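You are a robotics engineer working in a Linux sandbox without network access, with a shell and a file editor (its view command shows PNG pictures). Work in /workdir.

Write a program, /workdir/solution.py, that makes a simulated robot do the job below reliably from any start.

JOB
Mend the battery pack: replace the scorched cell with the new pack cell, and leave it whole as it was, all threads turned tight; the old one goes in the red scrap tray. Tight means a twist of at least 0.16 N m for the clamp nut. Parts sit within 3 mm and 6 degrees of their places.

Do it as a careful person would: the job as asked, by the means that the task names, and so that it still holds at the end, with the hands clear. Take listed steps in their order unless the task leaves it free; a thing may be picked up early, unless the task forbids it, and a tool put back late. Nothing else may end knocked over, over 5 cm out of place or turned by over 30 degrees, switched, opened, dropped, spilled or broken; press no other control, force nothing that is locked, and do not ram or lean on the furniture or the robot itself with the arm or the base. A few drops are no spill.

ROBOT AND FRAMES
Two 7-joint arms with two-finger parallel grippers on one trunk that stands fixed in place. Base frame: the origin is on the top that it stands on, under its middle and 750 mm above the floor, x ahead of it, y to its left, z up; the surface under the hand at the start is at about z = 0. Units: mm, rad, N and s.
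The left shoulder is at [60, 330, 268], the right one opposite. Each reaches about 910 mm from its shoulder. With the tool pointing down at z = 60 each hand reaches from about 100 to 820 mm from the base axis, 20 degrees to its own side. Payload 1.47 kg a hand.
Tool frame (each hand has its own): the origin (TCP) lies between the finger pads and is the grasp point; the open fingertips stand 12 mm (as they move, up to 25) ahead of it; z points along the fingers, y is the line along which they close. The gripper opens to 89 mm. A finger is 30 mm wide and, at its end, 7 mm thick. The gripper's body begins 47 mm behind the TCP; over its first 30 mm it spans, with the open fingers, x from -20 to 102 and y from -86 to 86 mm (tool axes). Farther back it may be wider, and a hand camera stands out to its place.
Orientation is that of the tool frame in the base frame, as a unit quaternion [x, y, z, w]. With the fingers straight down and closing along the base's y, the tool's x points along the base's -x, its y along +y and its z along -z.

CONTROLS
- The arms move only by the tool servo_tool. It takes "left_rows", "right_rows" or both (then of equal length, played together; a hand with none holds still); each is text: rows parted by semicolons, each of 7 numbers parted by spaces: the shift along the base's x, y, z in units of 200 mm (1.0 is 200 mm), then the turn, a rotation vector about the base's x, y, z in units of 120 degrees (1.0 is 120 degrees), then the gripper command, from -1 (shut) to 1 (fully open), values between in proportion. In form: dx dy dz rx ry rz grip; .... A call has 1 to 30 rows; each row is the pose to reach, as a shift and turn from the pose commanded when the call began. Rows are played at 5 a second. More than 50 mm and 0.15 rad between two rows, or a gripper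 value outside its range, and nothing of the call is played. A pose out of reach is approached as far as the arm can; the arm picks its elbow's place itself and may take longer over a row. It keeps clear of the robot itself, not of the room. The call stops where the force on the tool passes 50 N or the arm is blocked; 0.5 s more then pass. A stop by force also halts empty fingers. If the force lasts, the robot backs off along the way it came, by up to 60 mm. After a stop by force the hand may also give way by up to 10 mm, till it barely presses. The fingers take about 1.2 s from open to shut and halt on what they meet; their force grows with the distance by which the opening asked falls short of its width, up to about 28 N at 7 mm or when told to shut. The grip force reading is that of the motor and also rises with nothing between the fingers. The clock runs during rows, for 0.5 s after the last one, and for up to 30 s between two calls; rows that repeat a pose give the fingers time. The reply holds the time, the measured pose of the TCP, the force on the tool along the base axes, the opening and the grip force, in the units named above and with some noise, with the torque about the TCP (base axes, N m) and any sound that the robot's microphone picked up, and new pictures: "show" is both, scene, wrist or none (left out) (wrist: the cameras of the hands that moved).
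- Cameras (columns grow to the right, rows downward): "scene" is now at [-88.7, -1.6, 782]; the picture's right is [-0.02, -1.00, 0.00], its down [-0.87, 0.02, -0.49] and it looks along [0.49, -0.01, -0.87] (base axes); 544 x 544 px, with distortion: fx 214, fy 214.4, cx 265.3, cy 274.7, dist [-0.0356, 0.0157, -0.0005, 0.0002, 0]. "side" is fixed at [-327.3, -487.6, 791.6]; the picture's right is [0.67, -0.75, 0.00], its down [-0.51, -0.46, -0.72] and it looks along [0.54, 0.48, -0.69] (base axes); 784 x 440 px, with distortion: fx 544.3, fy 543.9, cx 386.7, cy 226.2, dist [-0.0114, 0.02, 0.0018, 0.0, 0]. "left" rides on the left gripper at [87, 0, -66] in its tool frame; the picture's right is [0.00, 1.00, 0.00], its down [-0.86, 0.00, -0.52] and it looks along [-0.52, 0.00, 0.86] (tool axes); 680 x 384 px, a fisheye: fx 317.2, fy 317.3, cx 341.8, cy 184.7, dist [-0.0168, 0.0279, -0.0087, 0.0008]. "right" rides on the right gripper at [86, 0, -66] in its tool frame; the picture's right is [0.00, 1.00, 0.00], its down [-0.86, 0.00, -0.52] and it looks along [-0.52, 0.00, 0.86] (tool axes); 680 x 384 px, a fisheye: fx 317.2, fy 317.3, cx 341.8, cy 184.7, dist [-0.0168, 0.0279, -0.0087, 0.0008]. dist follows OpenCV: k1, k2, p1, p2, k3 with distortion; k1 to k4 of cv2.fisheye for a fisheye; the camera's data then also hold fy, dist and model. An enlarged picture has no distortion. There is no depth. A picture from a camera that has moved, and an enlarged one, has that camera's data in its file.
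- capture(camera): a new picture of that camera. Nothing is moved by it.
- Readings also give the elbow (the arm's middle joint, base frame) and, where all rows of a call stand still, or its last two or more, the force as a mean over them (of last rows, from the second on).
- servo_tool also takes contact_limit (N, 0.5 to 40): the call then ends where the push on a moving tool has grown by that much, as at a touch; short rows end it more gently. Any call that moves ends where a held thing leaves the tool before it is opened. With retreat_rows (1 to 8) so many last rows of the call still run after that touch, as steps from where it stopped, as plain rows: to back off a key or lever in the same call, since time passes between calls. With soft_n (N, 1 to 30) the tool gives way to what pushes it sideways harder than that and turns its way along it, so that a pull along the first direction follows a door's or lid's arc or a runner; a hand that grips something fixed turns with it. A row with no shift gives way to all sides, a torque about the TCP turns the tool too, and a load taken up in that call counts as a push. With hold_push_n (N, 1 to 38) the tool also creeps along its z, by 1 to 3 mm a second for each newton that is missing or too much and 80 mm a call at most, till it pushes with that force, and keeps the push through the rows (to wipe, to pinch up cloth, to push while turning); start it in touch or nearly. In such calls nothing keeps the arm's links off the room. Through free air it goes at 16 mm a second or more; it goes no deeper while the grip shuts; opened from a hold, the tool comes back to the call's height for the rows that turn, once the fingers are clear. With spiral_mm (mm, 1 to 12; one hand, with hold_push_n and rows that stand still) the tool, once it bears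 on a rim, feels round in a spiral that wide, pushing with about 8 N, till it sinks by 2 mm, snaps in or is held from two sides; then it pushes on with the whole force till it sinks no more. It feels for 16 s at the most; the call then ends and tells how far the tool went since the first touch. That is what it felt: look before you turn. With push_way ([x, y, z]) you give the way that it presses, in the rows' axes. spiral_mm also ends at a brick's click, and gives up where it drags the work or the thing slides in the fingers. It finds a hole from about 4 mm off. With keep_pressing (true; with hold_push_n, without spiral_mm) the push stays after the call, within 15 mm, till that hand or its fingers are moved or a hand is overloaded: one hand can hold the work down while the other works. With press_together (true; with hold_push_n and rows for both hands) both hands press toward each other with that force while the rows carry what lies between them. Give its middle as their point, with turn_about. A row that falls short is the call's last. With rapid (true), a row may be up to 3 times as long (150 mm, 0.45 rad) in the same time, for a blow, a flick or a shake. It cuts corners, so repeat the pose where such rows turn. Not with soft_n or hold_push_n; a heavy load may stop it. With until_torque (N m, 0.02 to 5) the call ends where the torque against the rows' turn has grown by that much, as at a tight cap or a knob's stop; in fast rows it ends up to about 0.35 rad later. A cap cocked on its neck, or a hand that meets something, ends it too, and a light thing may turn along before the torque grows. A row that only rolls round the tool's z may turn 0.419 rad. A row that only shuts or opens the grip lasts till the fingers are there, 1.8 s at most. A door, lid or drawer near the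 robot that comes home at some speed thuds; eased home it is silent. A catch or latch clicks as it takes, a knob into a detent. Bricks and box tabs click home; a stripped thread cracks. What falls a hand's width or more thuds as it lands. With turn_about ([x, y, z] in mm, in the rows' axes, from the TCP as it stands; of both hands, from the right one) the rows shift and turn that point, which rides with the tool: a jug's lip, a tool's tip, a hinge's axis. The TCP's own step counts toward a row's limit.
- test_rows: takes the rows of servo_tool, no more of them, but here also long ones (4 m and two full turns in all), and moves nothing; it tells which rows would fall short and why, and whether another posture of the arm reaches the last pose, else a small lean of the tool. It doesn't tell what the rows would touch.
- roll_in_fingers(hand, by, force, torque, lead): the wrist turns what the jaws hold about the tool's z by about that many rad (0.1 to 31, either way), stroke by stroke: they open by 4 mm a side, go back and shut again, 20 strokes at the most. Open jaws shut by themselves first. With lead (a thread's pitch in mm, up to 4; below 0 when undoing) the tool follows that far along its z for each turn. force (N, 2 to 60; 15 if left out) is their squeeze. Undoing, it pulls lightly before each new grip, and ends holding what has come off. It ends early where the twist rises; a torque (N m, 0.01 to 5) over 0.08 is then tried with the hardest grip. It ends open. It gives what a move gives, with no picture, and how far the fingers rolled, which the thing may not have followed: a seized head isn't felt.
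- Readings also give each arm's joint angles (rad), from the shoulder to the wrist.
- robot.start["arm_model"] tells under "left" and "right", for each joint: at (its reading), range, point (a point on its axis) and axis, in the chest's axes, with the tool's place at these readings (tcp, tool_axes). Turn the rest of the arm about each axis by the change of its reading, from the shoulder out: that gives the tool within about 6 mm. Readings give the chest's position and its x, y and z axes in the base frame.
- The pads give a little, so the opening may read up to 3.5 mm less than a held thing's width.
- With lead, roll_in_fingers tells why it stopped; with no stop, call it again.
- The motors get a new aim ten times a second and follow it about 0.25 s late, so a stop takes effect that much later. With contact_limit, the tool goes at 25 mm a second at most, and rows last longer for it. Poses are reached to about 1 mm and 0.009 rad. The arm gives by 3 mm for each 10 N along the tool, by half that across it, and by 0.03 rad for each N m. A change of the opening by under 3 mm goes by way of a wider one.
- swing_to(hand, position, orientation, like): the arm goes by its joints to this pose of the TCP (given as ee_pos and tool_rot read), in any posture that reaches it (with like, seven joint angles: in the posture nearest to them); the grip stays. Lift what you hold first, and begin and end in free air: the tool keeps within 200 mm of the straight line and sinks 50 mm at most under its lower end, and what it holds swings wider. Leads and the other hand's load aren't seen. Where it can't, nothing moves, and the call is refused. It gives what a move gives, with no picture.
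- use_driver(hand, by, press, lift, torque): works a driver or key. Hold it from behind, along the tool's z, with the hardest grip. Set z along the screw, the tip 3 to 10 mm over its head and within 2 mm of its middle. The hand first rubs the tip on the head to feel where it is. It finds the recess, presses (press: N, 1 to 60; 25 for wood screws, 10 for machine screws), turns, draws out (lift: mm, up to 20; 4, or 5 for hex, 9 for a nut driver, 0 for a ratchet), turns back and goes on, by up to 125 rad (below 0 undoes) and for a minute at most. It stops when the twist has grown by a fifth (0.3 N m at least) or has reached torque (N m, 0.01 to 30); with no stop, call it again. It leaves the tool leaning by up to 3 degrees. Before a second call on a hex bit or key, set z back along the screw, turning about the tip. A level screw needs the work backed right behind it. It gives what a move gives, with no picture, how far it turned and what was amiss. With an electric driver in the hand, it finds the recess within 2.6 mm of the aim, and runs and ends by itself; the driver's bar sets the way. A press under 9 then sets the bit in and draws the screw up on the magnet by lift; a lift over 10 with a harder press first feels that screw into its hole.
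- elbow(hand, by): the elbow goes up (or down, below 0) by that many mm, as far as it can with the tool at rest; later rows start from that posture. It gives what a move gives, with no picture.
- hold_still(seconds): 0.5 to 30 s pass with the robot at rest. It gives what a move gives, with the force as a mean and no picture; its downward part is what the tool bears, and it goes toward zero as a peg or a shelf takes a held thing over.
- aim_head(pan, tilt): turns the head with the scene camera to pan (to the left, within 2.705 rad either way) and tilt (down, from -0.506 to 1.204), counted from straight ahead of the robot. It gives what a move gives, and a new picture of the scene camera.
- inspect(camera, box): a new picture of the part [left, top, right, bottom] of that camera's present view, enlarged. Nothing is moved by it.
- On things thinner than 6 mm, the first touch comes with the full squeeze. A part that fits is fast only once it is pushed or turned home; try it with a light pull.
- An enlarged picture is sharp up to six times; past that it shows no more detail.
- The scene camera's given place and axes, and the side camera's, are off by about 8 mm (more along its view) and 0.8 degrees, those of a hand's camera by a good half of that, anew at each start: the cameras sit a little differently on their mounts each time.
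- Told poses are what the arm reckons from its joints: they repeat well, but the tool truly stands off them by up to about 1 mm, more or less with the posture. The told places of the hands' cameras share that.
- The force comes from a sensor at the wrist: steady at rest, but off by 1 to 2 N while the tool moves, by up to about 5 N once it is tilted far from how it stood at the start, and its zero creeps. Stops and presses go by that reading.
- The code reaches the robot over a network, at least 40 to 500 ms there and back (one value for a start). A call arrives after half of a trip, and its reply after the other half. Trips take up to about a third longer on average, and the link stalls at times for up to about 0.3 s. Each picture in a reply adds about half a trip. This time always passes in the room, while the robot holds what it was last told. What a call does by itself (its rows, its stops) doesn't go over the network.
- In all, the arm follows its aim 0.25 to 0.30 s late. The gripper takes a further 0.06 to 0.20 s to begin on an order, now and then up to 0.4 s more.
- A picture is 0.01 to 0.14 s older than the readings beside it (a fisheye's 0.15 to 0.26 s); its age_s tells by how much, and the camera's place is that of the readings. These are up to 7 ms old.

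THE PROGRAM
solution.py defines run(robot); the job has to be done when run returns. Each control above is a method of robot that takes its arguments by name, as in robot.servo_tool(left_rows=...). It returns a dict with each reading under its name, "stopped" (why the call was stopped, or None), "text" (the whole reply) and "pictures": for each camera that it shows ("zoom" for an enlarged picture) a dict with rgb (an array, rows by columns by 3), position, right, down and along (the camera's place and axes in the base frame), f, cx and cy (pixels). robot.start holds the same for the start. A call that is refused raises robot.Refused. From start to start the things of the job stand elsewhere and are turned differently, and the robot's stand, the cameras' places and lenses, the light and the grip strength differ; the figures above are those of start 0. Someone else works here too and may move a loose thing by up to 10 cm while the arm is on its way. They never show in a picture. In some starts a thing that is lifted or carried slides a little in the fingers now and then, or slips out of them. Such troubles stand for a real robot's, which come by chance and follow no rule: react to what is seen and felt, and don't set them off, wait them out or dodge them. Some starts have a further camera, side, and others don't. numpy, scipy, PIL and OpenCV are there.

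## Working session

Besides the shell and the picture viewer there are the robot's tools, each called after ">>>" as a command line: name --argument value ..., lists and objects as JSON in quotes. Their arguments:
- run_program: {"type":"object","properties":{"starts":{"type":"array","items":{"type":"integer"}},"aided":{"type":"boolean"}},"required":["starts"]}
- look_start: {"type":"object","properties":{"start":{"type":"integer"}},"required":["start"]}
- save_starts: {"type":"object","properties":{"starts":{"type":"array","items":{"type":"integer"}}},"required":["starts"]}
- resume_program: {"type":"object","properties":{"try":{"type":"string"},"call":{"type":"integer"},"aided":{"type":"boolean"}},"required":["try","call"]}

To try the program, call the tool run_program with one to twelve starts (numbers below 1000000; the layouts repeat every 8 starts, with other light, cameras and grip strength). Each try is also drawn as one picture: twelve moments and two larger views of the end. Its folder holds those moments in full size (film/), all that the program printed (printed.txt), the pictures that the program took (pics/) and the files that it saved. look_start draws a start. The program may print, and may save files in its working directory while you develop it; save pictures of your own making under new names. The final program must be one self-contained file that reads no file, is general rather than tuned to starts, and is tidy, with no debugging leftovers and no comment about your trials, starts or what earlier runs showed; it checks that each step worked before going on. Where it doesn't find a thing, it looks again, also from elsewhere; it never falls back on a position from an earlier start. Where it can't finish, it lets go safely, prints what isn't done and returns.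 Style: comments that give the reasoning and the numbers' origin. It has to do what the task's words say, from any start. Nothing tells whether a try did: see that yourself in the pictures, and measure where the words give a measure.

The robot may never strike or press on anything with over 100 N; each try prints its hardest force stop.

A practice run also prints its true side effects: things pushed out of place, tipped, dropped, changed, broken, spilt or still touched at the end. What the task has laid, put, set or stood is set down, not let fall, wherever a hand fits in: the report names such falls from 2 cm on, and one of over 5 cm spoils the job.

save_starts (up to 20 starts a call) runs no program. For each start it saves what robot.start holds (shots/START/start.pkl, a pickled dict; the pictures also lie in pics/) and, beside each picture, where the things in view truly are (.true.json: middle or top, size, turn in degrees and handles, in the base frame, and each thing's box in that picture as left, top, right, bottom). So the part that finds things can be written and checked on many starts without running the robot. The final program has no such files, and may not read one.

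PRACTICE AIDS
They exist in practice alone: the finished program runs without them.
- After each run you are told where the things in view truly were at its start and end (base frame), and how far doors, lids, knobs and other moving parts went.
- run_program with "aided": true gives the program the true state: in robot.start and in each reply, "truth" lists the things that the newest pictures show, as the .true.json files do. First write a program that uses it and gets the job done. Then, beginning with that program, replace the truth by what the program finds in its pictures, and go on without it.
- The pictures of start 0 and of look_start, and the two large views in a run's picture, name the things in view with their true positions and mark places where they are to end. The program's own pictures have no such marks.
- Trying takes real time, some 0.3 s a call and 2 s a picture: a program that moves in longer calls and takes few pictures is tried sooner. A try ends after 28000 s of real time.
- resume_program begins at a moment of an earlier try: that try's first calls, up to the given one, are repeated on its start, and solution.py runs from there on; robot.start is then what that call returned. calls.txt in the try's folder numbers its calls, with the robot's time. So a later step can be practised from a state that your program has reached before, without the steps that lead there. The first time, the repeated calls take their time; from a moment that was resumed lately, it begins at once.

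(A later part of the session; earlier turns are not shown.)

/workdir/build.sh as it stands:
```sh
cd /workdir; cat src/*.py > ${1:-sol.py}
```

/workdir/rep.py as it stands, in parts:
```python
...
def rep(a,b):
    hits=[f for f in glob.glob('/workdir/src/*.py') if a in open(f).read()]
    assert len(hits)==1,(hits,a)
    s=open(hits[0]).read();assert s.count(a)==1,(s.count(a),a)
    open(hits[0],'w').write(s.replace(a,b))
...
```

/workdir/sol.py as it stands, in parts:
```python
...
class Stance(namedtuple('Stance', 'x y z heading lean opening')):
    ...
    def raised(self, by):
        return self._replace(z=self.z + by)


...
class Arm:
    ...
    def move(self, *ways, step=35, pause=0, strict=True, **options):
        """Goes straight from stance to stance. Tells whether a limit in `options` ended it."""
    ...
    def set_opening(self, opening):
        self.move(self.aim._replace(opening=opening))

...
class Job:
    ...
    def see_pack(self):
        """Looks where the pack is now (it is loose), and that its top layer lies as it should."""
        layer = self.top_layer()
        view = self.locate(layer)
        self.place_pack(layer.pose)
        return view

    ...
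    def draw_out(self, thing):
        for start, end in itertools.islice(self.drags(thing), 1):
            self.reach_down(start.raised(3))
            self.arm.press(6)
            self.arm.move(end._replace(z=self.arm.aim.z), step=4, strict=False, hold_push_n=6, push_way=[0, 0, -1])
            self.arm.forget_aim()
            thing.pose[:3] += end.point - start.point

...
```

```bash
cd /workdir && sed -n 1,400p src/e_job.py
```

```text
# ------------------------------------------------------------------- the job

ATTEMPTS = 5
STROKE = 180 * DEG                      # from the wrist's end of roll to where the camera nears the other arm
NUT_PULL = 2.5                          # N: a nut that bears this pull is on its thread
WIDE_LEAN = 20 * DEG                    # the hand's camera looks back at the fingers; leaning lets it see ahead too
TIGHT = 0.16                            # N m, as the job asks
# A level hand reaches this far to the other arm's side, and clears the pack and the leaflet.
MEETING = np.array([230.0, 110.0, 340.0])


def finger_drop(lean):
    """From the TCP down to the fingers' lowest corner."""
    return FINGERTIP * np.cos(lean) + FINGER_HALF * abs(np.sin(lean))


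def grip_stance(thing, heading, lean, depth, play, shift=0):
    """The stance in which the fingers' lowest corner reaches `depth` down the thing's sides, `shift` along it."""
    corner = FINGER_HALF * np.cos(lean) - FINGERTIP * abs(np.sin(lean))
    # Leaning fingers hold near that corner, but 7 mm within their edge.
    place = thing.pose[:3] + turn_of(thing.pose).apply([shift, 0, 0])
    place -= np.sign(lean) * max(7 - corner, 0) * towards(heading)
    return Stance(*place + (finger_drop(lean) - depth) * UP, heading, lean, thing.shape.width + play)


def grips_on(thing, arm, play):
    """All the ways to take a loose thing, as (how awkward it is, stance)."""
    turns = range(0, 360, 15) if thing.round else (0, 180)
    shifts = [0] if thing.round else np.linspace(-0.37, 0.37, 7) * thing.shape.length
    # A standing cell is taken by its top; for anything else the fingers nearly reach the table.
    lowest = min(thing.height + thing.shape.width / 2 * abs(np.sin(thing.pose[5])), thing.pose[2])
    depth = 15 if thing.height > FINGERTIP else lowest - 1.3
    for turn, shift, lean in itertools.product(turns, shifts, (0, -10, -20, -30, -35, -40, 15, 30)):
        heading = arm.easiest(thing.pose[3] - arm.plain_twist + turn * DEG, thing.pose)
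        awkward = 1.7 * abs(lean) + abs(shift) + (5 * abs(heading - arm.aim.heading) if thing.round else turn / 3)
        yield awkward, grip_stance(thing, heading, lean * DEG, depth, play, shift)


def turned(stance, angle):
    """A stance turned along the posts' thread."""
    return stance._replace(heading=stance.heading + angle).raised(angle / (2 * np.pi) * PITCH)


class Job:
    def __init__(self, robot):
        self.robot = robot
        self.arms = [Arm(robot, 'left'), Arm(robot, 'right')]
        self.arm = self.arms[0]         # one arm works at a time, the other is at rest
        self.spacer, self.plates, self.tray = make_spacer(), make_plates(), make_tray()
        self.nuts = [make_nut('left nut', POST), make_nut('right nut', -POST)]
        self.old_cell, self.new_cell = make_scorched_cell(), make_new_cell()
        self.room = Room(self.arms, [*make_frame(), self.spacer, *self.plates, *self.nuts,
                                     self.old_cell, self.new_cell, self.tray])
        self.tight_top = {}             # the height of each nut as it was found, by touch
        self.failed_grips = []          # tried in vain on the thing at hand

    def steps(self):
        """All there is to do, in its order, as (words, action, arguments)."""
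        return [('finding the pack', self.get_ready),
                *((f'looking round with the {arm.side} hand', self.survey, arm) for arm in self.arms),
                ('finding the new cell and the red tray', self.find_the_rest),
                *((f'taking off the {t.name}', self.take_off, t) for t in self.nuts + self.plates[::-1]),
                ('finding the scorched cell', self.find_scorched_cell),
                ('putting the scorched cell in the red tray', self.scrap, self.old_cell),
                *((f'fitting the {t.name}', self.install, t) for t in [self.new_cell] + self.plates),
                *((f'screwing on the {t.name}', self.screw_on, t) for t in self.nuts[::-1]),
                ('tightening the nuts', self.tighten)]

    def persist(self, action, *arguments):
        """Does a step, and does it over where it has not worked."""
        lost = None
        for attempt in range(ATTEMPTS):
            try:
                if attempt:
                    self.back_off()
                if self.arm.wound_up:
                    self.arm.unwind()
                if lost:
                    self.look_for(lost)
                    lost = None
                return action(*arguments)
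            except Misfit as trouble:
                print(f'Trying again: {trouble}')
                if isinstance(trouble, Lost):
                    lost = trouble.thing
        raise Stuck(f'it did not work in {ATTEMPTS} attempts')

    def back_off(self):
        """Frees the hand: what it holds is parked, anything else is let go."""
        arm = self.arm
        if arm.load:
            self.lift_load(max(POST_TOP + 12 + arm.load.height - arm.load_pose()[2], 10))
            self.park()
            self.see_pack()
        else:
            if arm.stance.opening > 3:
                arm.set_opening(min(arm.stance.opening + 8, 60))
            arm.move(arm.aim.raised(40), step=8, strict=False)

    def travel(self, goal):
        way = self.room.route(self.arm, goal)
        if not way:
            raise Misfit(f'there is no way for the {self.arm.side} hand')
        self.arm.move(*way, pause=1)

    def use(self, arm):
        """Changes arms. Each reckons places a little differently, so it glances at the pack for itself."""
        if arm is not self.arm:
            self.travel(self.arm.rest)
            self.arm, layer = arm, self.top_layer()
            self.travel(self.above(layer, layer.pose))
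            if self.sight(layer, arm.look(), layer.pose, 110):
                self.place_pack(layer.pose)

    def nearest_arm(self, place):
        return min(self.arms, key=lambda arm: apart(arm.shoulder, place))

    def arm_for(self, place):
        """The working arm goes on, unless it is empty and the place is well over on the other's side."""
        beyond = -place[1] * np.sign(self.arm.shoulder[1])
        return self.arm if self.arm.load or beyond < 70 else self.nearest_arm(place)

    # Finding things

    def get_ready(self):
        for arm in self.arms:
            arm.unwind()
        self.find_pack_and_leaflet()

    def survey(self, arm):
        self.arm = arm
        self.calibrate()
        self.travel(arm.rest._replace(lean=WIDE_LEAN, opening=88))
        self.room.surveys[arm.side] = view = arm.look()
        for thing in (self.tray, self.new_cell):
            if thing.pose is None:
                self.sight(thing, view, arm.rest, 240)
        self.travel(arm.rest)

    def find_the_rest(self):
        """Nothing is taken apart before all that the job needs has been seen."""
        for thing in (self.tray, self.new_cell):
            if thing.pose is None:
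                self.locate(thing)

    def find_pack_and_leaflet(self):
        """By the head's camera, to within some 20 mm."""
        lid, drawing = self.plates[-1], make_drawing()
        for pan, tilt in ((0, 1.2), (0, 0.95), (0.5, 1.1), (-0.5, 1.1)):
            view = View(self.robot.aim_head(pan=pan, tilt=tilt)['pictures']['scene'])
            for pose in rough_poses(view, lid, (250, 0), lid.seat, 250):
                # The true lid has a nut on either end.
                ends = [at(pose[:3] + nut.station * towards(pose[3]), nut.seat - 3) for nut in self.nuts]
                blue = [at(pose[:3] + x * towards(pose[3]), lid.seat) for x in (-35, 0, 35)]
                if not min(view.share('blue', p, 8) for p in blue) > 0.6 > max(view.share('blue', p, 6) for p in ends):
                    continue
                for place in rough_poses(view, drawing, (250, 0), drawing.height, 250):
                    if apart(place, pose) > 90:
                        self.place_pack([*pose[:3], np.pi / 2 + wrap(pose[3] - np.pi / 2, np.pi)])
                        self.room.drawing = place[:2]
                        return
        raise Stuck('the pack and its leaflet are not to be seen')

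    def calibrate(self):
        """Finds how the hand's camera sits on its mount, from six views of the closed pack.

        As told, it is some 5 mm and 0.5 degrees off; the holes allow 1 mm.
        """
        arm, lid = self.arm, self.plates[-1]
        rims, views, poses, before = self.rims_of(lid), [], [], lid.pose
        for shift, z, turn in ((0, 310, 0), (0, 195, 0), (45, 195, 80), (-45, 195, 80), (0, 195, 150), (0, 310, 150)):
            heading = arm.easiest(lid.pose[3], lid.pose, np.pi)
            place = lid.pose[:3] + shift * towards(heading)
            place[0] = max(place[0], 105)       # the open hand passes the mast from here on
            self.travel(Stance(*at(place, z), heading - np.sign(heading) * turn * DEG, 0, 70))
            view, spread = arm.look(), (10, 10, 10, 0.1, 0, 0)
            guesses = [pose for error in (-8, 8) for pose in rough_poses(view, lid, lid.pose, lid.seat + error, 110, 2)
                       if apart(pose, self.room.drawing) > 70]
            pose, _ = best_fit(view, rims, guesses + [lid.pose], spread)
            views.append(arm.zoom(view, lid, pose))
            pose, quality = fit_pose(views[-1], rims, pose, spread)
            if quality < SEEN:
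                raise Misfit('the lid is not clearly seen')
            pose[3] = lid.pose[3] + wrap(pose[3] - lid.pose[3], np.pi)
            poses.append(pose)
            self.place_pack(pose)
        pose, arm.fix, quality = mounting(views, poses, Outline(rims), lid.seat)
        if quality < SEEN:
            arm.fix = np.zeros(6)
            raise Misfit('the views of the pack do not agree')
        self.place_pack(pose)
        # What the head's camera got wrong about the pack, it got wrong about the leaflet too.
        if apart(pose, before) < 35:
            self.room.drawing = self.room.drawing + (pose - before)[:2]

    def seat_of(self, thing):
        pack = self.spacer.pose
        return np.array([*at(pack[:3] + thing.station * towards(pack[3]), thing.seat), pack[3], 0, 0])

    def along_pack(self, arm):
        return arm.easiest(self.spacer.pose[3] - arm.plain_twist, self.spacer.pose)

    def place_pack(self, pose):
        self.spacer.pose = np.array(pose)
        for thing in self.room.things:
            if thing.in_pack:
                thing.pose = self.seat_of(thing)

    def top_layer(self):
        return [layer for layer in [self.spacer] + self.plates if layer.in_pack][-1]

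    def rims_of(self, thing):
        """The nuts hide the ends of the lid, and stand in for them."""
        nuts = [nut for nut in self.nuts if nut.in_pack and thing is self.plates[-1]]
        return [*thing.rims, *(NUT_RIM._replace(x=nut.station, z=NUT_RIM.z + nut.height) for nut in nuts)]

    def see_pack(self):
        """Looks where the pack is now (it is loose), and that its top layer lies as it should."""
        layer = self.top_layer()
        view = self.locate(layer)
        self.place_pack(layer.pose)
        return view

    def levels(self, thing, place, reach=0):
        """The heights at which the top of a level thing can be, within `reach` of that place."""
        if thing.in_pack:
            return [thing.seat]
        levels = [thing.height]
        if (thing is self.new_cell and thing.round) or (thing is not self.tray and self.tray.covers(place)):
            # A plate is too long to reach a tray's floor.
            levels.append(thing.height + (self.tray.height if thing in self.plates else TRAY_FLOOR))
        if thing is not self.tray and self.spacer.covers(place, 30 + reach):
            levels += [z + thing.height for z in (BASE_TOP, max(self.top_layer().seat, CELL_TOP), POST_TOP)]
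        return levels

    def sight(self, thing, view, centre, span, least=0):
        """Looks for a thing in a view. Notes its pose and returns how well it fits, or 0 if it is not there."""
        rims, last = self.rims_of(thing), thing.pose
        turning = 0 if thing.round else 0.1
        alike = [self.tray] if thing.fallen and rims[0].colour == 'red' else []
        view.overlook(alike)
        heights = {round(z / 25): z for z in self.levels(thing, centre, span / 3)[::-1]}.values()
        blots = [blot for z in heights for blot in rough_poses(view, thing, centre, z, span)]
        # One small or narrow outline by itself is more easily matched by chance.
        best = least = max(least, 0.5 if thing in self.nuts or thing.tipped else SEEN)
        for blot in sorted(blots, key=lambda blot: apart(blot, centre)) + [last] * (last is not None):
            if not thing.in_pack and self.is_taken(blot, thing):
                continue
            close = self.arm.zoom(view, thing, blot).overlook(alike)
            guesses = [blot] + rough_poses(close, thing, blot, blot[2], 10, 1)
            if last is not None and apart(last, blot) < 25:
                guesses.append(last * [1, 1, 1, 1, 0, 0])
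            pose, quality = best_fit(close, rims, guesses, (5, 5, 5, turning, 0, 0))
            level = min(self.levels(thing, pose), key=lambda z: abs(z - pose[2]))
            if abs(level - pose[2]) < 0.035 * (close.origin[2] - level):
                # The line of sight is surer than the distance along it.
                pose[:3] += (pose[:3] - close.origin) * (level - pose[2]) / (pose[2] - close.origin[2])
                pose, quality = fit_pose(close, rims, pose, (5, 5, 0, turning, 0, 0), reaches=(2, 1.5))
            elif thing.in_pack or pose[2] < level:
                quality = 0
            if thing in self.plates and not thing.in_pack and quality < 0.7:
                # A part that has fallen may lie askew on something.
                guesses = [blot + [*(close.origin - blot[:3]) * nearer, 0, pitch, 0]
                           for nearer in (0.03, 0.08) for pitch in (-0.2, 0, 0.2)]
                askew, better = best_fit(close, rims, guesses, (8, 8, 10, turning, 0.2, 0.2))
                if 0.8 * better > max(quality, SEEN) and askew[2] > thing.height:
                    pose, quality = askew, better
            if quality > best:
                if last is not None and np.cos(pose[3] - last[3]) < 0:
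                    pose[3:] = pose[3] + np.pi, -pose[4], -pose[5]
                thing.pose, best = pose, quality
            if best > SURE:
                break
        return best if best > least else 0

    def spot(self, thing, view, centre, span):
        """As `sight`, for a thing that may have fallen over. It takes the form that fits best."""
        best, found = 0, thing.forms[0]
        for form in thing.forms:
            thing.assume(form)
            quality = self.sight(thing, view, centre, span, best)
            if quality:
                best, found = quality, form
            if best > SURE or thing.in_pack or not thing.fallen:
                break
        thing.assume(found)
        return best

    def is_taken(self, pose, thing):
        """Whether what shows there is something else: a print on the leaflet, the robot, its twin."""
        spine = np.outer([-0.5, 0, 0.5], towards(pose[3])) * (thing.shape.length - thing.shape.width)
        height = self.room.height(pose[:3] + spine, -3, thing).min()
        return height > pose[2] - 3 and height != self.tray.height

    def above(self, thing, place, height=90, lean=0):
        """The stance from which to look down on a thing: along it if it is a plate, short of it by a wall."""
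        arm = self.arm
        along = place is thing.pose and not thing.round and thing is not self.tray
        wanted = arm.easiest(place[3] - arm.plain_twist, place) if along else arm.aim.heading
        opening = 0 if arm.load else min(thing.shape.width + 20, 56)
        options = []
        for short, heading in itertools.product((0, 60), arm.easiest(wanted + COMPASS, place)):
            stance = Stance(*place[:3] + height * UP - short * towards(arm.bearing(place)), heading, lean, opening)
            lift = max(self.room.lift(arm, stance, 12)[0] + 8, 0)
            awkward = 10 * abs(heading - wanted) + 8 * abs(heading - arm.bearing(place))
            options.append((lift + awkward + 500 * along * abs(np.sin(heading - wanted)) + 10 * short,
                            stance.raised(lift)))
        return min(options)[1]

    def lookouts(self, thing):
        """Brings the hand to one place after another from which the thing may show."""
        last = thing.pose
        places = [np.array([x, side * y, 0]) for x, y in ((120, 130), (230, 330), (420, 330), (250, 520), (450, 540))
                  for side in (-1, 1)]
        places.sort(key=lambda place: apart(place, self.arm.aim if last is None else last))
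        looks = [] if last is None else [(last, 90, 0, 110), (last, 250, WIDE_LEAN, 220)]
        looks += [(place, 330, WIDE_LEAN, 240) for place in places if not thing.in_pack]
        for place, height, lean, span in looks:
            self.use(self.arm_for(place))
            stance = self.above(thing, place, height, lean)
            if self.room.route(self.arm, stance):
                self.travel(stance)
                yield place, span

    def locate(self, thing):
        """Finds a thing, and returns a view of it from straight above."""
        for centre, span in self.lookouts(thing):
            for _ in range(3):
                view = self.arm.look()
                if not self.spot(thing, view, centre, span):
                    break
                stance, aim = self.above(thing, thing.pose), self.arm.aim
                if np.linalg.norm(stance.point - aim.point) < 12 and abs(stance.heading - aim.heading) < 0.15:
                    return view
                self.use(self.arm_for(thing.pose))
                self.travel(self.above(thing, thing.pose))
                centre, span = thing.pose, 110
        raise Stuck(f'the {thing.name} is nowhere to be seen')

    def look_for(self, thing):
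        """Finds a part that was lost. Over the pack, it may have fallen into its seat."""
        if thing in (self.old_cell, self.new_cell) and apart(thing.pose, self.seat_of(thing)) < 10:
            # Too little shows of a cell in its hole.
            thing.in_pack = abs(self.touch(thing, 30) - thing.seat) < 2
        if not thing.in_pack:
            thing.fallen = True
            self.locate(thing)
            thing.in_pack = np.linalg.norm((thing.pose - self.seat_of(thing))[:3]) < 3

    def find_scorched_cell(self):
        """It is the one without a white cap."""
        view, cell = self.see_pack(), self.old_cell
        caps = []
        for cell.station in CELL_STATIONS:
            caps.append(view.paleness(self.seat_of(cell)[:3], 5))
        darkest, second = np.argsort(caps)[:2]
        if caps[darkest] > 0.6 * caps[second]:
            raise Misfit('no cell looks scorched')
        cell.station = self.new_cell.station = CELL_STATIONS[darkest]
        cell.pose = self.seat_of(cell)

    # Taking things up and putting them down

    def plan_grip(self, thing, fuss):
        """The arm and stance that take a loose thing most plainly (which counts `fuss` times) and with most room."""
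        options = []
        for arm, (play, margin, extra) in itertools.product(self.arms, ((14, 3, 0), (7, 3, 14), (6, 0, 250))):
            costs, grips = zip(*grips_on(thing, arm, play))
            costs = fuss * np.array(costs) + 5 * self.room.risk(grips) + extra + 150 * (arm is not self.arm)
            for failed in self.failed_grips:
                costs += 80 * (np.abs(np.subtract(grips, failed))[:, :4] < (25, 25, 25, 0.3)).all(1)
            clear = self.room.lift(arm, grips, margin, thing) < 1
            options += [(costs[i], arm, grips[i]) for i in np.flatnonzero(clear)]
        for _, arm, grip in sorted(options, key=lambda option: option[0]):
            if arm is not self.arm and apart(self.arm.aim, self.arm.rest) > 10:
                self.travel(self.arm.rest)
            if self.room.leads_to(arm, grip):
                return arm, grip
        if not thing.tipped and thing.height < FINGERTIP:
            self.draw_out(thing)
        raise Misfit(f'no hand got round the {thing.name}')

    def drags(self, thing):
        """The ways, as (from, to), in which the shut fingers can drag a thing to where it can be gripped."""
        arm, room = self.arm, self.room
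        grips = [grip for _, grip in grips_on(thing, arm, 14)]
        touches = [grip_stance(thing, arm.easiest(heading, thing.pose), lean * DEG, 0, -thing.shape.width, shift)
                   for shift in np.array([0, -0.2, 0.2, -0.4, 0.4]) * thing.shape.length for lean in (0, 30, -30)
                   for heading in arm.aim.heading + COMPASS]
        outline = turn_of(thing.pose).apply(thing.shape.outline()[0]) + thing.pose[:3]
        for distance, heading in itertools.product((30, 60, 120), thing.pose[3] + COMPASS):
            way = np.linspace(np.zeros(6), [*distance * towards(heading), 0, 0, 0], 7)
            if (room.bare(outline + way[-1, :3]).all() and not room.height(outline + way[2:, None, :3], -3, thing).any()
                    and room.lift(arm, grips + way[-1], 6, thing).min() < 1):
                yield from ((touch, Stance(*touch + way[-1])) for touch in touches
                            if room.lift(arm, touch + way, 3, thing).max() < 1 and room.leads_to(arm, touch))

    def draw_out(self, thing):
        for start, end in itertools.islice(self.drags(thing), 1):
            self.reach_down(start.raised(3))
```

```bash
cd /workdir && sed -n 400,770p src/e_job.py; cat dbg.py; cat dev.sh mkinj.sh
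```

```text
            self.reach_down(start.raised(3))
            self.arm.press(6)
            self.arm.move(end._replace(z=self.arm.aim.z), step=4, strict=False, hold_push_n=6, push_way=[0, 0, -1])
            self.arm.forget_aim()
            thing.pose[:3] += end.point - start.point

    def pick_up(self, thing, fuss=1):
        view = self.locate(thing)
        if thing is self.plates[-1] and thing.fallen and not thing.tipped:
            thing.tipped = 180 * shows_feet(self.arm.zoom(view, thing, thing.pose), thing.pose)
        arm, grip = self.plan_grip(thing, fuss)
        self.use(arm)
        planned = thing.pose
        self.travel(grip.raised(35))
        # From so near, what has fallen over or is seen aslant has no clear outline; there the grip has to tell.
        if thing.round or not (thing.fallen or grip.lean):
            if not self.sight(thing, arm.look(), planned, 60) or apart(thing.pose, planned) > 6:
                raise Misfit(f'the {thing.name} has been moved')
        turn = 0 if thing.round else wrap(thing.pose[3] - planned[3], np.pi)
        self.failed_grips.append(grip)
        self.take(thing, Stance(*grip.point + (thing.pose - planned)[:3], grip.heading + turn, *grip[4:]), 35)
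        self.failed_grips.clear()

    def fetch(self, thing):
        """Takes a loose thing so that it can be fitted. From an awkward place, it is first moved to a better one."""
        for fuss in range(1, 6):
            self.pick_up(thing, fuss)
            offset, twist, lean = self.arm.hold
            # A nut turns about the tool's axis. A plate goes back the same way round as it came off.
            square = abs(offset[0]) < 12 and abs(lean) < (2 if thing.round else 12) * DEG
            if square and thing.tipped:
                self.turn_over(thing)
            elif thing is self.new_cell or (square and (thing.round or np.cos(twist - self.arm.plain_twist) > 0)):
                return
            elif not (thing.round or thing.tipped) and self.room.parking_place(self.arm) is None:
                return                  # with no good place to lay it down, it has to go in as it is held
            self.park()
            self.see_pack()
        raise Misfit(f'the {thing.name} cannot be taken as it has to be')

    def turn_over(self, plate):
        """Rights a plate. Held on end, it is taken by the other hand and turned between the opened fingers."""
        arm, helper = self.arm, self.arms[self.arm is self.arms[0]]
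        place = MEETING * [1, np.sign(helper.shoulder[1]), 1]
        heading, (offset, twist, lean), flat = arm.bearing(place), arm.hold, plate.forms[0]
        level = Stance(*place, heading, lean + np.pi / 2, 0)
        self.travel(level._replace(lean=0))
        # The helper closes across the plate's thickness.
        after = helper.easiest(heading + np.pi / 2, place, np.pi)
        before = helper.easiest(after + plate.tipped * DEG, place, 2 * plate.tipped * DEG)
        waiting = helper.rest._replace(z=MEETING[2] + 135, opening=40)
        try:
            arm.settle(level)
            middle = arm.load_pose()[:3] + plate.height / 2 * towards(heading)
            grip = Stance(*middle + (flat.shape.length / 2 + FINGERTIP - 20) * UP, before, 0, waiting.opening)
            helper.move(waiting, grip._replace(z=waiting.z), pause=2)
            met = helper.feel(grip, 4)
            helper.set_opening(0)
            if met or abs(helper.stance.opening - flat.height) > 3.5:
                raise Misfit(f'the {helper.side} hand did not get hold of the {plate.name}')
            arm.load = None
            plate.assume(flat)
            depth = FINGERTIP + 1.3 - flat.height
            arm.set_opening(flat.shape.width + 25)
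            helper.move(helper.aim._replace(heading=after), pause=1)
            arm.move(Stance(*middle - (depth + flat.height / 2) * towards(heading), *arm.aim[3:]), pause=1)
            arm.set_opening(0)
            arm.load, arm.hold = plate, Hold(depth * UP, twist, lean)
        finally:
            helper.set_opening(waiting.opening)
            helper.move(helper.aim._replace(z=waiting.z), waiting, helper.rest)
            arm.move(level._replace(lean=0))

    def reach_down(self, grip):
        self.travel(grip.raised(25))
        self.arm.settle(grip.raised(25))
        if self.arm.feel(grip, 4) and self.arm.stance.z > grip.z + 2:
            raise Misfit('the fingers met something on their way down')

    def take(self, thing, grip, height):
        self.reach_down(grip)
        self.arm.grasp(thing)
        self.lift_load(height)

    def lift_load(self, height):
        arm, thing = self.arm, self.arm.load
        # The heaviest plate weighs 1.4 N, and the posts rub a little.
        if not arm.lift_out(height, NUT_PULL if thing in self.nuts else 5):
            arm.release()
            raise Lost(thing, 'is caught on the pack')

    def measure_hold(self):
        """Looks how the load sits in the fingers now; tells whether it showed clearly."""
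        arm, thing = self.arm, self.arm.load
        expected = arm.load_pose()
        view = arm.zoom(arm.look(), thing, expected)
        slid = [expected + [*arm.turn.apply([x, 0, z]), 0, 0, 0] for x in (-4, 0, 4) for z in range(-8, 9, 4)]
        tilted = [guess + [0, 0, 0, 0, tilt, 0] for guess in slid[::2] for tilt in (-0.15, 0, 0.15)]
        quality = SEEN
        # Depth and tilt show poorly in one view, so a change is believed only if it fits much better.
        for guesses, shift, tilt in (([expected], 0.7, 0), (slid, 3, 0), (tilted, 3, 0.1)):
            spread = (shift, shift, shift, 0 if thing.round else 0.01, tilt, 0)
            pose, better = best_fit(view, thing.rims, guesses, spread, reaches=(3, 2, 1.5, 1.5))
            if 0.75 * better > quality:
                arm.note_hold(pose)
                quality = better
        return quality > SEEN

    def set_down(self, pose):
        arm, thing = self.arm, self.arm.load
        self.travel(arm.stance_for(pose).raised(35))
        # A plate may have tipped in the fingers; nuts and cells hang straight.
        if not thing.round:
            self.measure_hold()
        goal = arm.stance_for(pose)
        arm.move(goal.raised(25))
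        # A plate that hangs askew by 10 degrees touches 12 mm early.
        if not arm.feel(goal.raised(-12), 2.5, step=2) or arm.stance.z > goal.z + (8 if thing.round else 20):
            self.room.blocks.append((disc(30), pose))
            raise Misfit(f'the {thing.name} did not come to stand where it should')
        arm.release()
        arm.move(arm.aim.raised(30), step=10)

    def park(self):
        """The new cell goes back to where it stood, anything else to a free place."""
        load, later = self.arm.load, [plate for plate in self.plates if plate.in_pack and self.old_cell.in_pack]
        # When the table is full, a corner of the hand may have to reach over something unknown.
        for others, risk in ((later, 0), (later, 4), ([], 0), ([], 12)):
            pose = load.pose if load is self.new_cell else self.room.parking_place(self.arm, others, risk)
            if pose is not None:
                return self.set_down(pose)
        raise Stuck(f'there is no free place for the {load.name}')

    # Opening the pack

    def take_off(self, thing):
        if thing.in_pack:
            # The parts are parked on the side where the scorched cell has to go.
            self.use(self.nearest_arm(self.tray.pose))
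            self.see_pack()
            if thing in self.nuts:
                self.unscrew(thing)
            else:
                grip = grip_stance(thing, self.along_pack(self.arm), 0, thing.height - 1, 8)
                self.take(thing, grip, POST_TOP + 12 + thing.height - thing.seat)
        else:
            self.pick_up(thing)
        self.park()
        self.locate(thing)

    def scrap(self, cell):
        if cell.in_pack:
            self.use(self.nearest_arm(self.tray.pose))
            self.see_pack()
            # The spacer leaves 11 mm of the cell free. The lean lets the hand work near its own shoulder.
            self.take(cell, grip_stance(cell, self.along_pack(self.arm), -20 * DEG, 9.5, 8), 75)
        elif not self.tray.holds(cell):
            self.pick_up(cell)
        if self.arm.load:
            self.locate(self.tray)
            arm, tray = self.arm, self.tray.pose
            spots = [tray[:3] + turn_of(tray).apply([x, y, 0]) for x in (0, -12, 12, -24, 24) for y in (0, -9, 9)]
            headings = arm.bearing(tray) + np.array([0, -1, 1]) if cell.round else tray[3] + np.array([0, np.pi])
            poses = np.array([[*at(spot, TRAY_FLOOR + cell.height), way, 0, 0] for way in headings for spot in spots])
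            lifts = self.room.lift(arm, [arm.stance_for(pose) for pose in poses], 8)
            poses = poses[np.argsort(np.maximum(lifts, self.tray.height), kind='stable')]
            self.set_down(next((pose for pose in poses if self.room.leads_to(arm, arm.stance_for(pose))), poses[0]))
        self.locate(self.tray)
        self.locate(cell)
        if not self.tray.holds(cell):
            raise Misfit(f'the {cell.name} is not in the {self.tray.name}')

    # Closing the pack

    def install(self, thing):
        if not thing.in_pack:
            self.fetch(thing)
            self.insert(thing)
        self.see_pack()

    def bring_over(self, thing, heading):
        """Holds the load exactly over its seat, just higher than the posts. Returns the stance in the seat."""
        arm, seat = self.arm, self.seat_of(thing)
        seat[3] = heading
        lift = POST_TOP + 6 + thing.height - thing.seat
        self.travel(arm.stance_for(seat).raised(lift + 10))
        if not self.measure_hold():
            raise Misfit(f'the {thing.name} does not show clearly in the fingers')
        arm.settle(arm.stance_for(seat).raised(lift))
        return arm.stance_for(seat)

    def insert(self, thing):
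        arm = self.arm
        goal = self.bring_over(thing, self.along_pack(arm) if thing.round else self.spacer.pose[3])
        # The fingers meet the spacer some 4 mm before a cell is home; it sinks the rest by itself.
        home = max(goal.z, SPACER_TOP + finger_drop(goal.lean))
        for _ in range(8):
            before = arm.stance.z
            if not arm.feel(arm.aim._replace(z=home - 5), 5, step=2):
                raise Misfit(f'the {thing.name} has missed the pack')
            if arm.stance.z < home + 2.5:
                break
            # Only a part that is held up is moved about; one that is on the posts would drag the pack.
            if arm.stance.z > before - 1.5:
                arm.press(7, spiral_mm=4)
        else:
            raise Misfit(f'the {thing.name} does not go in')
        arm.release()
        thing.in_pack, thing.pose = True, self.seat_of(thing)
        arm.move(arm.aim.raised(30), step=10)
        if thing.round and abs(self.touch(thing) - thing.seat) > 2:
            raise Stuck(f'the {thing.name} has not sunk into its seat')

    def touch(self, thing, reach=13):
        """The height of a part's top in the pack, felt with the shut fingers from `reach` over its seat."""
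        arm, seat = self.arm, self.seat_of(thing)
        stance = Stance(*seat[:3] + FINGERTIP * UP, self.along_pack(arm), 0, 0)
        self.travel(stance.raised(reach + 5)._replace(opening=arm.aim.opening))
        arm.set_opening(0)
        arm.settle(stance.raised(reach))
        arm.feel(stance.raised(-5), 3, step=1)
        top = arm.stance.z - FINGERTIP
        arm.move(stance.raised(reach + 5))
        return top

    # The nuts

    def at_nut(self, nut, top, side):
        """The open hand round the head of a nut, wound to one side of its stroke."""
        seat = self.seat_of(nut)
        heading = self.arm.bearing(seat) / 8 + side * STROKE / 2
        return Stance(*at(seat, top + FINGERTIP - 12), heading, 0, nut.shape.width + 8)

    def stroke(self, nut, angle):
        """Takes a new grip and turns the nut by `angle` (above 0 undoes it), following the thread."""
        arm = self.arm
        start = self.at_nut(nut, 0, -np.sign(angle))._replace(z=arm.aim.z)
        shut = start._replace(opening=0)
        arm.move(start._replace(heading=arm.aim.heading), start, shut, turned(shut, angle))
        if arm.stance.opening < nut.shape.width - 6:
            nut.in_pack = False
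            raise Lost(nut, 'has left its post')

    def let_go_of(self, nut):
        self.arm.set_opening(nut.shape.width + 8)
        self.arm.move(self.arm.aim.raised(25), step=10)

    def top_of(self, nut):
        top = self.touch(nut)
        if top < nut.seat - 3.5:
            nut.in_pack = False
            raise Lost(nut, 'is not on its post')
        return top

    def unscrew(self, nut):
        arm = self.arm
        top = self.top_of(nut)
        self.tight_top.setdefault(nut, top)
        grip = self.at_nut(nut, top, -1)
        self.reach_down(grip)
        # The thread holds for about seven turns; the post's tip has none.
        for count in range(1, 22):
            self.stroke(nut, STROKE)
            risen = top - self.tight_top[nut] + count * STROKE / (2 * np.pi) * PITCH
            if risen > 6.5 and arm.lift_out(20, NUT_PULL):
                nut.pose[2] = top + arm.stance.z - grip.z
                arm.take_over(nut)
                return
        raise Misfit(f'the {nut.name} does not come off')

    def start_thread(self, nut):
        arm = self.arm
        goal = self.bring_over(nut, self.at_nut(nut, 0, 1).heading)
        if not arm.feel(goal.raised(2), 4, step=1):
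            raise Misfit(f'the {nut.name} has missed its post')
        # The post's pointed tip centres the nut, which sinks by 4 mm to the thread.
        arm.press(4)
        if arm.load_pose()[2] - nut.height > POST_TOP - 1.5:
            raise Misfit(f'the {nut.name} does not slip over its post')
        start = Stance(*arm.stance.point, *goal[3:])
        arm.move(start, turned(start, -STROKE))
        arm.load, nut.in_pack, nut.pose = None, True, self.seat_of(nut)
        for _ in range(2):
            self.stroke(nut, -STROKE)
        if arm.lift_out(20, NUT_PULL):
            arm.load, nut.in_pack = nut, False
            raise Misfit(f'the {nut.name} has not caught its thread')
        self.let_go_of(nut)

    def screw_on(self, nut):
        """Leaves the nut 1 mm short: drawn down alone, it would lever up the lid's other end."""
        if not nut.in_pack:
            self.fetch(nut)
            self.start_thread(nut)
        for _ in range(3):
            self.see_pack()
            top = self.top_of(nut)
            angle = (top - self.tight_top[nut] - 0.7) / PITCH * 2 * np.pi
            if angle < np.pi:
                return
            self.reach_down(self.at_nut(nut, top, 1))
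            count = int(angle / STROKE) + 1
            for _ in range(count):
                self.stroke(nut, -angle / count)
            self.let_go_of(nut)
        raise Misfit(f'the {nut.name} does not go down its thread')

    def tighten(self):
        # The first nut is tried again once the second bears on the lid as well.
        for nut in self.nuts + self.nuts[:1]:
            self.see_pack()
            self.draw_tight(nut)
            self.let_go_of(nut)
        for nut in self.nuts:
            if abs(self.touch(nut) - self.tight_top[nut]) > 2:
                raise Stuck(f'the {nut.name} is tight, but not at the height that it had')
        self.see_pack()

    def draw_tight(self, nut):
        """Turns on in small steps, and no further than needed.

        The twist grows over the last half turn. A single reading is off by up to
        0.1 N m, so the mean of the last few has to exceed TIGHT by a safe margin.
        """
        arm, readings = self.arm, [0.0] * 16
        grip = self.at_nut(nut, self.tight_top[nut] + 2.5, 1)
        self.reach_down(grip)
        for _ in range(6):
            self.stroke(nut, -0.01)
            # 2 mm lower the arm bears down with 5 N, which keeps the loose pack from turning along.
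            arm.move(arm.aim.raised(-2))
            end = arm.aim.heading - STROKE + 0.3
            while arm.aim.heading > end:
                arm.move(turned(arm.aim, -0.12 if max(readings[-3:]) > 0.12 else -0.3))
                readings.append(arm.twist - arm.idle_twist)
                if any(np.mean(readings[-n:]) > TIGHT + margin for n, margin in ((3, 0.11), (6, 0.08), (16, 0.04))):
                    return
            arm.set_opening(grip.opening)
            arm.move(arm.aim._replace(z=grip.z))
        raise Stuck(f'the {nut.name} does not get tight')

    def finish(self):
        """Leaves the hands empty and clear of the work."""
        try:
            self.back_off()
        except (Misfit, Stuck):
            if self.arm.load:
                self.arm.feel(self.arm.aim._replace(z=FINGERTIP))
                self.arm.release()
        self.travel(self.arm.rest)


def run(robot):
    job = Job(robot)
    steps = job.steps()
    try:
        while steps:
            job.persist(*steps[0][1:])
            print('Done:', steps.pop(0)[0])
    except (Stuck, robot.Refused) as reason:
        print(f'Giving up: {reason}')
        print('Not done:', '; '.join(step[0] for step in steps))
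    try:
        job.finish()
    except (Misfit, robot.Refused) as reason:
        print(f'Not done: taking the hand back to its rest ({reason})')


# ---- development log (not part of the program)
import time as _time, sys as _sys, pickle as _pickle
np.set_printoptions(precision=1,suppress=True,linewidth=220)
_LOG=open('log.txt','w');_N=[0,0.0];_TRUTH={}
def _log(*a): _LOG.write(' '.join(' '.join(str(x).split()) for x in (_N[0],'t%.0f'%_N[1],*a))+'\n');_LOG.flush()
_print=print
def print(*a): _log('##',*a);(a[0]=='Done:' and 'tighten' not in a[1]) or _print(_N[0],*[x if 'Traceback' in x or 'File' in x else x[:110] for x in a])
def _p(p): return np.r_[p[:3],np.array(p[3:5])/DEG]
class _Robot:
    def __init__(s,r): s.r=r;s.start=r.start;s.Refused=r.Refused
    def __getattr__(s,k):
        def f(**kw):
            r=getattr(s.r,k)(**kw);_N[0]+=1;_N[1]=r.get('time',_N[1])
            if r.get('truth'): _TRUTH['t']=r['truth']
            side=kw.get('hand') or ('left' if 'left_rows' in kw else 'right' if 'right_rows' in kw else None)
            st=[];fr=_sys._getframe(1)
            while fr and fr.f_code.co_name not in('persist','run'): st.append(fr.f_code.co_name);fr=fr.f_back
            st='/'.join(x for x in st[::-1] if x not in('play','move'))
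            if side and k!='test_rows': _log(st,side[0],np.array(r[side+'_ee_pos']),'f',np.array(r.get(side+'_mean force') or r[side+'_force']),'tq',r[side+'_torque'][2],'w',r[side+'_gripper_width'],'g',r[side+'_grasp_force'],'q',np.array(r[side+'_joint angles']),(r['stopped'] or '')[:110],[l for l in r['text'].split('\n') if not l.startswith(('left','right','chest','head','time','stopped'))] or '')
            else: _log(st,k+(' '+r['text'][:110] if k=='test_rows' else ''))
            return r
        return f
_NAMES={'lid':'pack lid','bus bar':'copper bus bar','left nut':'clamp nut','right nut':'clamp nut','new cell':'pack cell','spacer':'cell spacer','red tray':'red scrap tray'}
def _err(thing,pose):
    ts=[t for t in _TRUTH.get('t',[]) if t['name']==_NAMES.get(thing.name,thing.name)]
    if not ts: return ''
    c=lambda t:np.array([*t.get('centre',t.get('top'))[:2],t.get('foot_top_z',[0,26])[1]])
    t=min(ts,key=lambda t:np.linalg.norm(c(t)-pose[:3]));return 'ERR %s %.1f tilt %s'%(pose[:3]-c(t),0 if thing.round else wrap(pose[3]-t['yaw']*DEG,np.pi)/DEG,t.get('tilt'))
_Q=[]
def _wrap(owner,name,after):
    old=owner[name] if isinstance(owner,dict) else getattr(owner,name)
    def new(*a,**k):
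        r=old(*a,**k);after(r,*a);return r
    owner.__setitem__(name,new) if isinstance(owner,dict) else setattr(owner,name,new)
def _qs():
    s=' '.join('%.2f'%q for q in (_Q if len(_Q)<9 else _Q[:1]+[max(_Q[1:])]+_Q[-3:]));_Q.clear();return s
_wrap(globals(),'fit_pose',lambda r,*a:_Q.append(r[1]))
_wrap(globals(),'mounting',lambda r,*a:_log('  MOUNT',_p(r[0]),r[1][:3]/DEG,r[1][3:],'q %.2f'%r[2],_qs(),'FIX',r[1].round(5).tolist()))
_wrap(Job,'sight',lambda r,s,t,*a:_log('  SIGHT',t.name,r and _p(t.pose),_qs(),r and _err(t,t.pose)))
_wrap(Job,'measure_hold',lambda r,s:_log('  HOLD',s.arm.load.name,s.arm.hold.offset,np.array(s.arm.hold[1:])/DEG,_qs(),_err(s.arm.load,s.arm.load_pose())))
_mh=Job.measure_hold
def _mh2(s):
    a=s.arm;p=a.load_pose();t=a.load;r=_mh(s);_log('  PRIOR',t.name,_err(t,p));return r
Job.measure_hold=_mh2
_wrap(Job,'touch',lambda r,s,t,*a:_log('  TOUCH',t.name,'%.1f'%r))
_wrap(Job,'calibrate',lambda r,s:_log('  LEAFLET',s.room.drawing+[70.5,100]))
_wrap(Room,'route',lambda r,*a:r and apart(r[0],r[-1])>40 and _log('  ROUTE',*[_p(x).round() for x in r[:3]]))
_run=run
def run(robot):
    try: _run(_Robot(robot))
    except Exception:
        import traceback;print(traceback.format_exc()[-1500:])
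cd /workdir; bash build.sh; cat sol.py dbg.py > solution.py; python3 -m pyflakes sol.py 2>/dev/null; python3 -c "import sol"
cd /workdir; bash dev.sh; cat inj2.py plans.py >> solution.py; cat >> solution.py <<'F'
_steps=Job.steps
Job.steps=lambda s:_steps(s)[:-3]
F
```

```bash
cd /workdir && cp -r src src_bak53 && cat rep.py && python3 - <<'E'
from rep import *
rep("""            self.see_pack()
        else:
            if arm.stance.opening > 3:
                arm.set_opening(min(arm.stance.opening + 8, 60))
            arm.move(arm.aim.raised(40), step=8, strict=False)
""","""            self.see_pack()
            return
        if arm.stance.opening > 3:
            arm.set_opening(min(arm.stance.opening + 8, 60))
        arm.move(arm.aim.raised(40), step=8, strict=False)
""")
rep("""    def draw_out(self, thing):
        for""","""    def draw_out(self, thing):
        \"\"\"Drags a flat thing out of a corner. Under 6 N, the fingertips hold it better than the table does.\"\"\"
        for""")
E
bash dev.sh; awk 'length>120' sol.py; python3 -m pyflakes sol.py
```

```text
import glob
def rep(a,b):
    hits=[f for f in glob.glob('/workdir/src/*.py') if a in open(f).read()]
    assert len(hits)==1,(hits,a)
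    s=open(hits[0]).read();assert s.count(a)==1,(s.count(a),a)
    open(hits[0],'w').write(s.replace(a,b))
def func(name,new):
    """replace a def (method or function) by name"""
    import re
    for f in glob.glob('/workdir/src/*.py'):
        s=open(f).read();m=re.search(r'^( *)def %s\(.*\n(?:\1 +.*\n|\n(?=\1 +\S))*'%name,s,re.M)
        if m: open(f,'w').write(s[:m.start()]+(new.strip('\n')+'\n' if new else '')+s[m.end()+(not new):]);return
    assert 0,name
python3.13: No module named pyflakes
```

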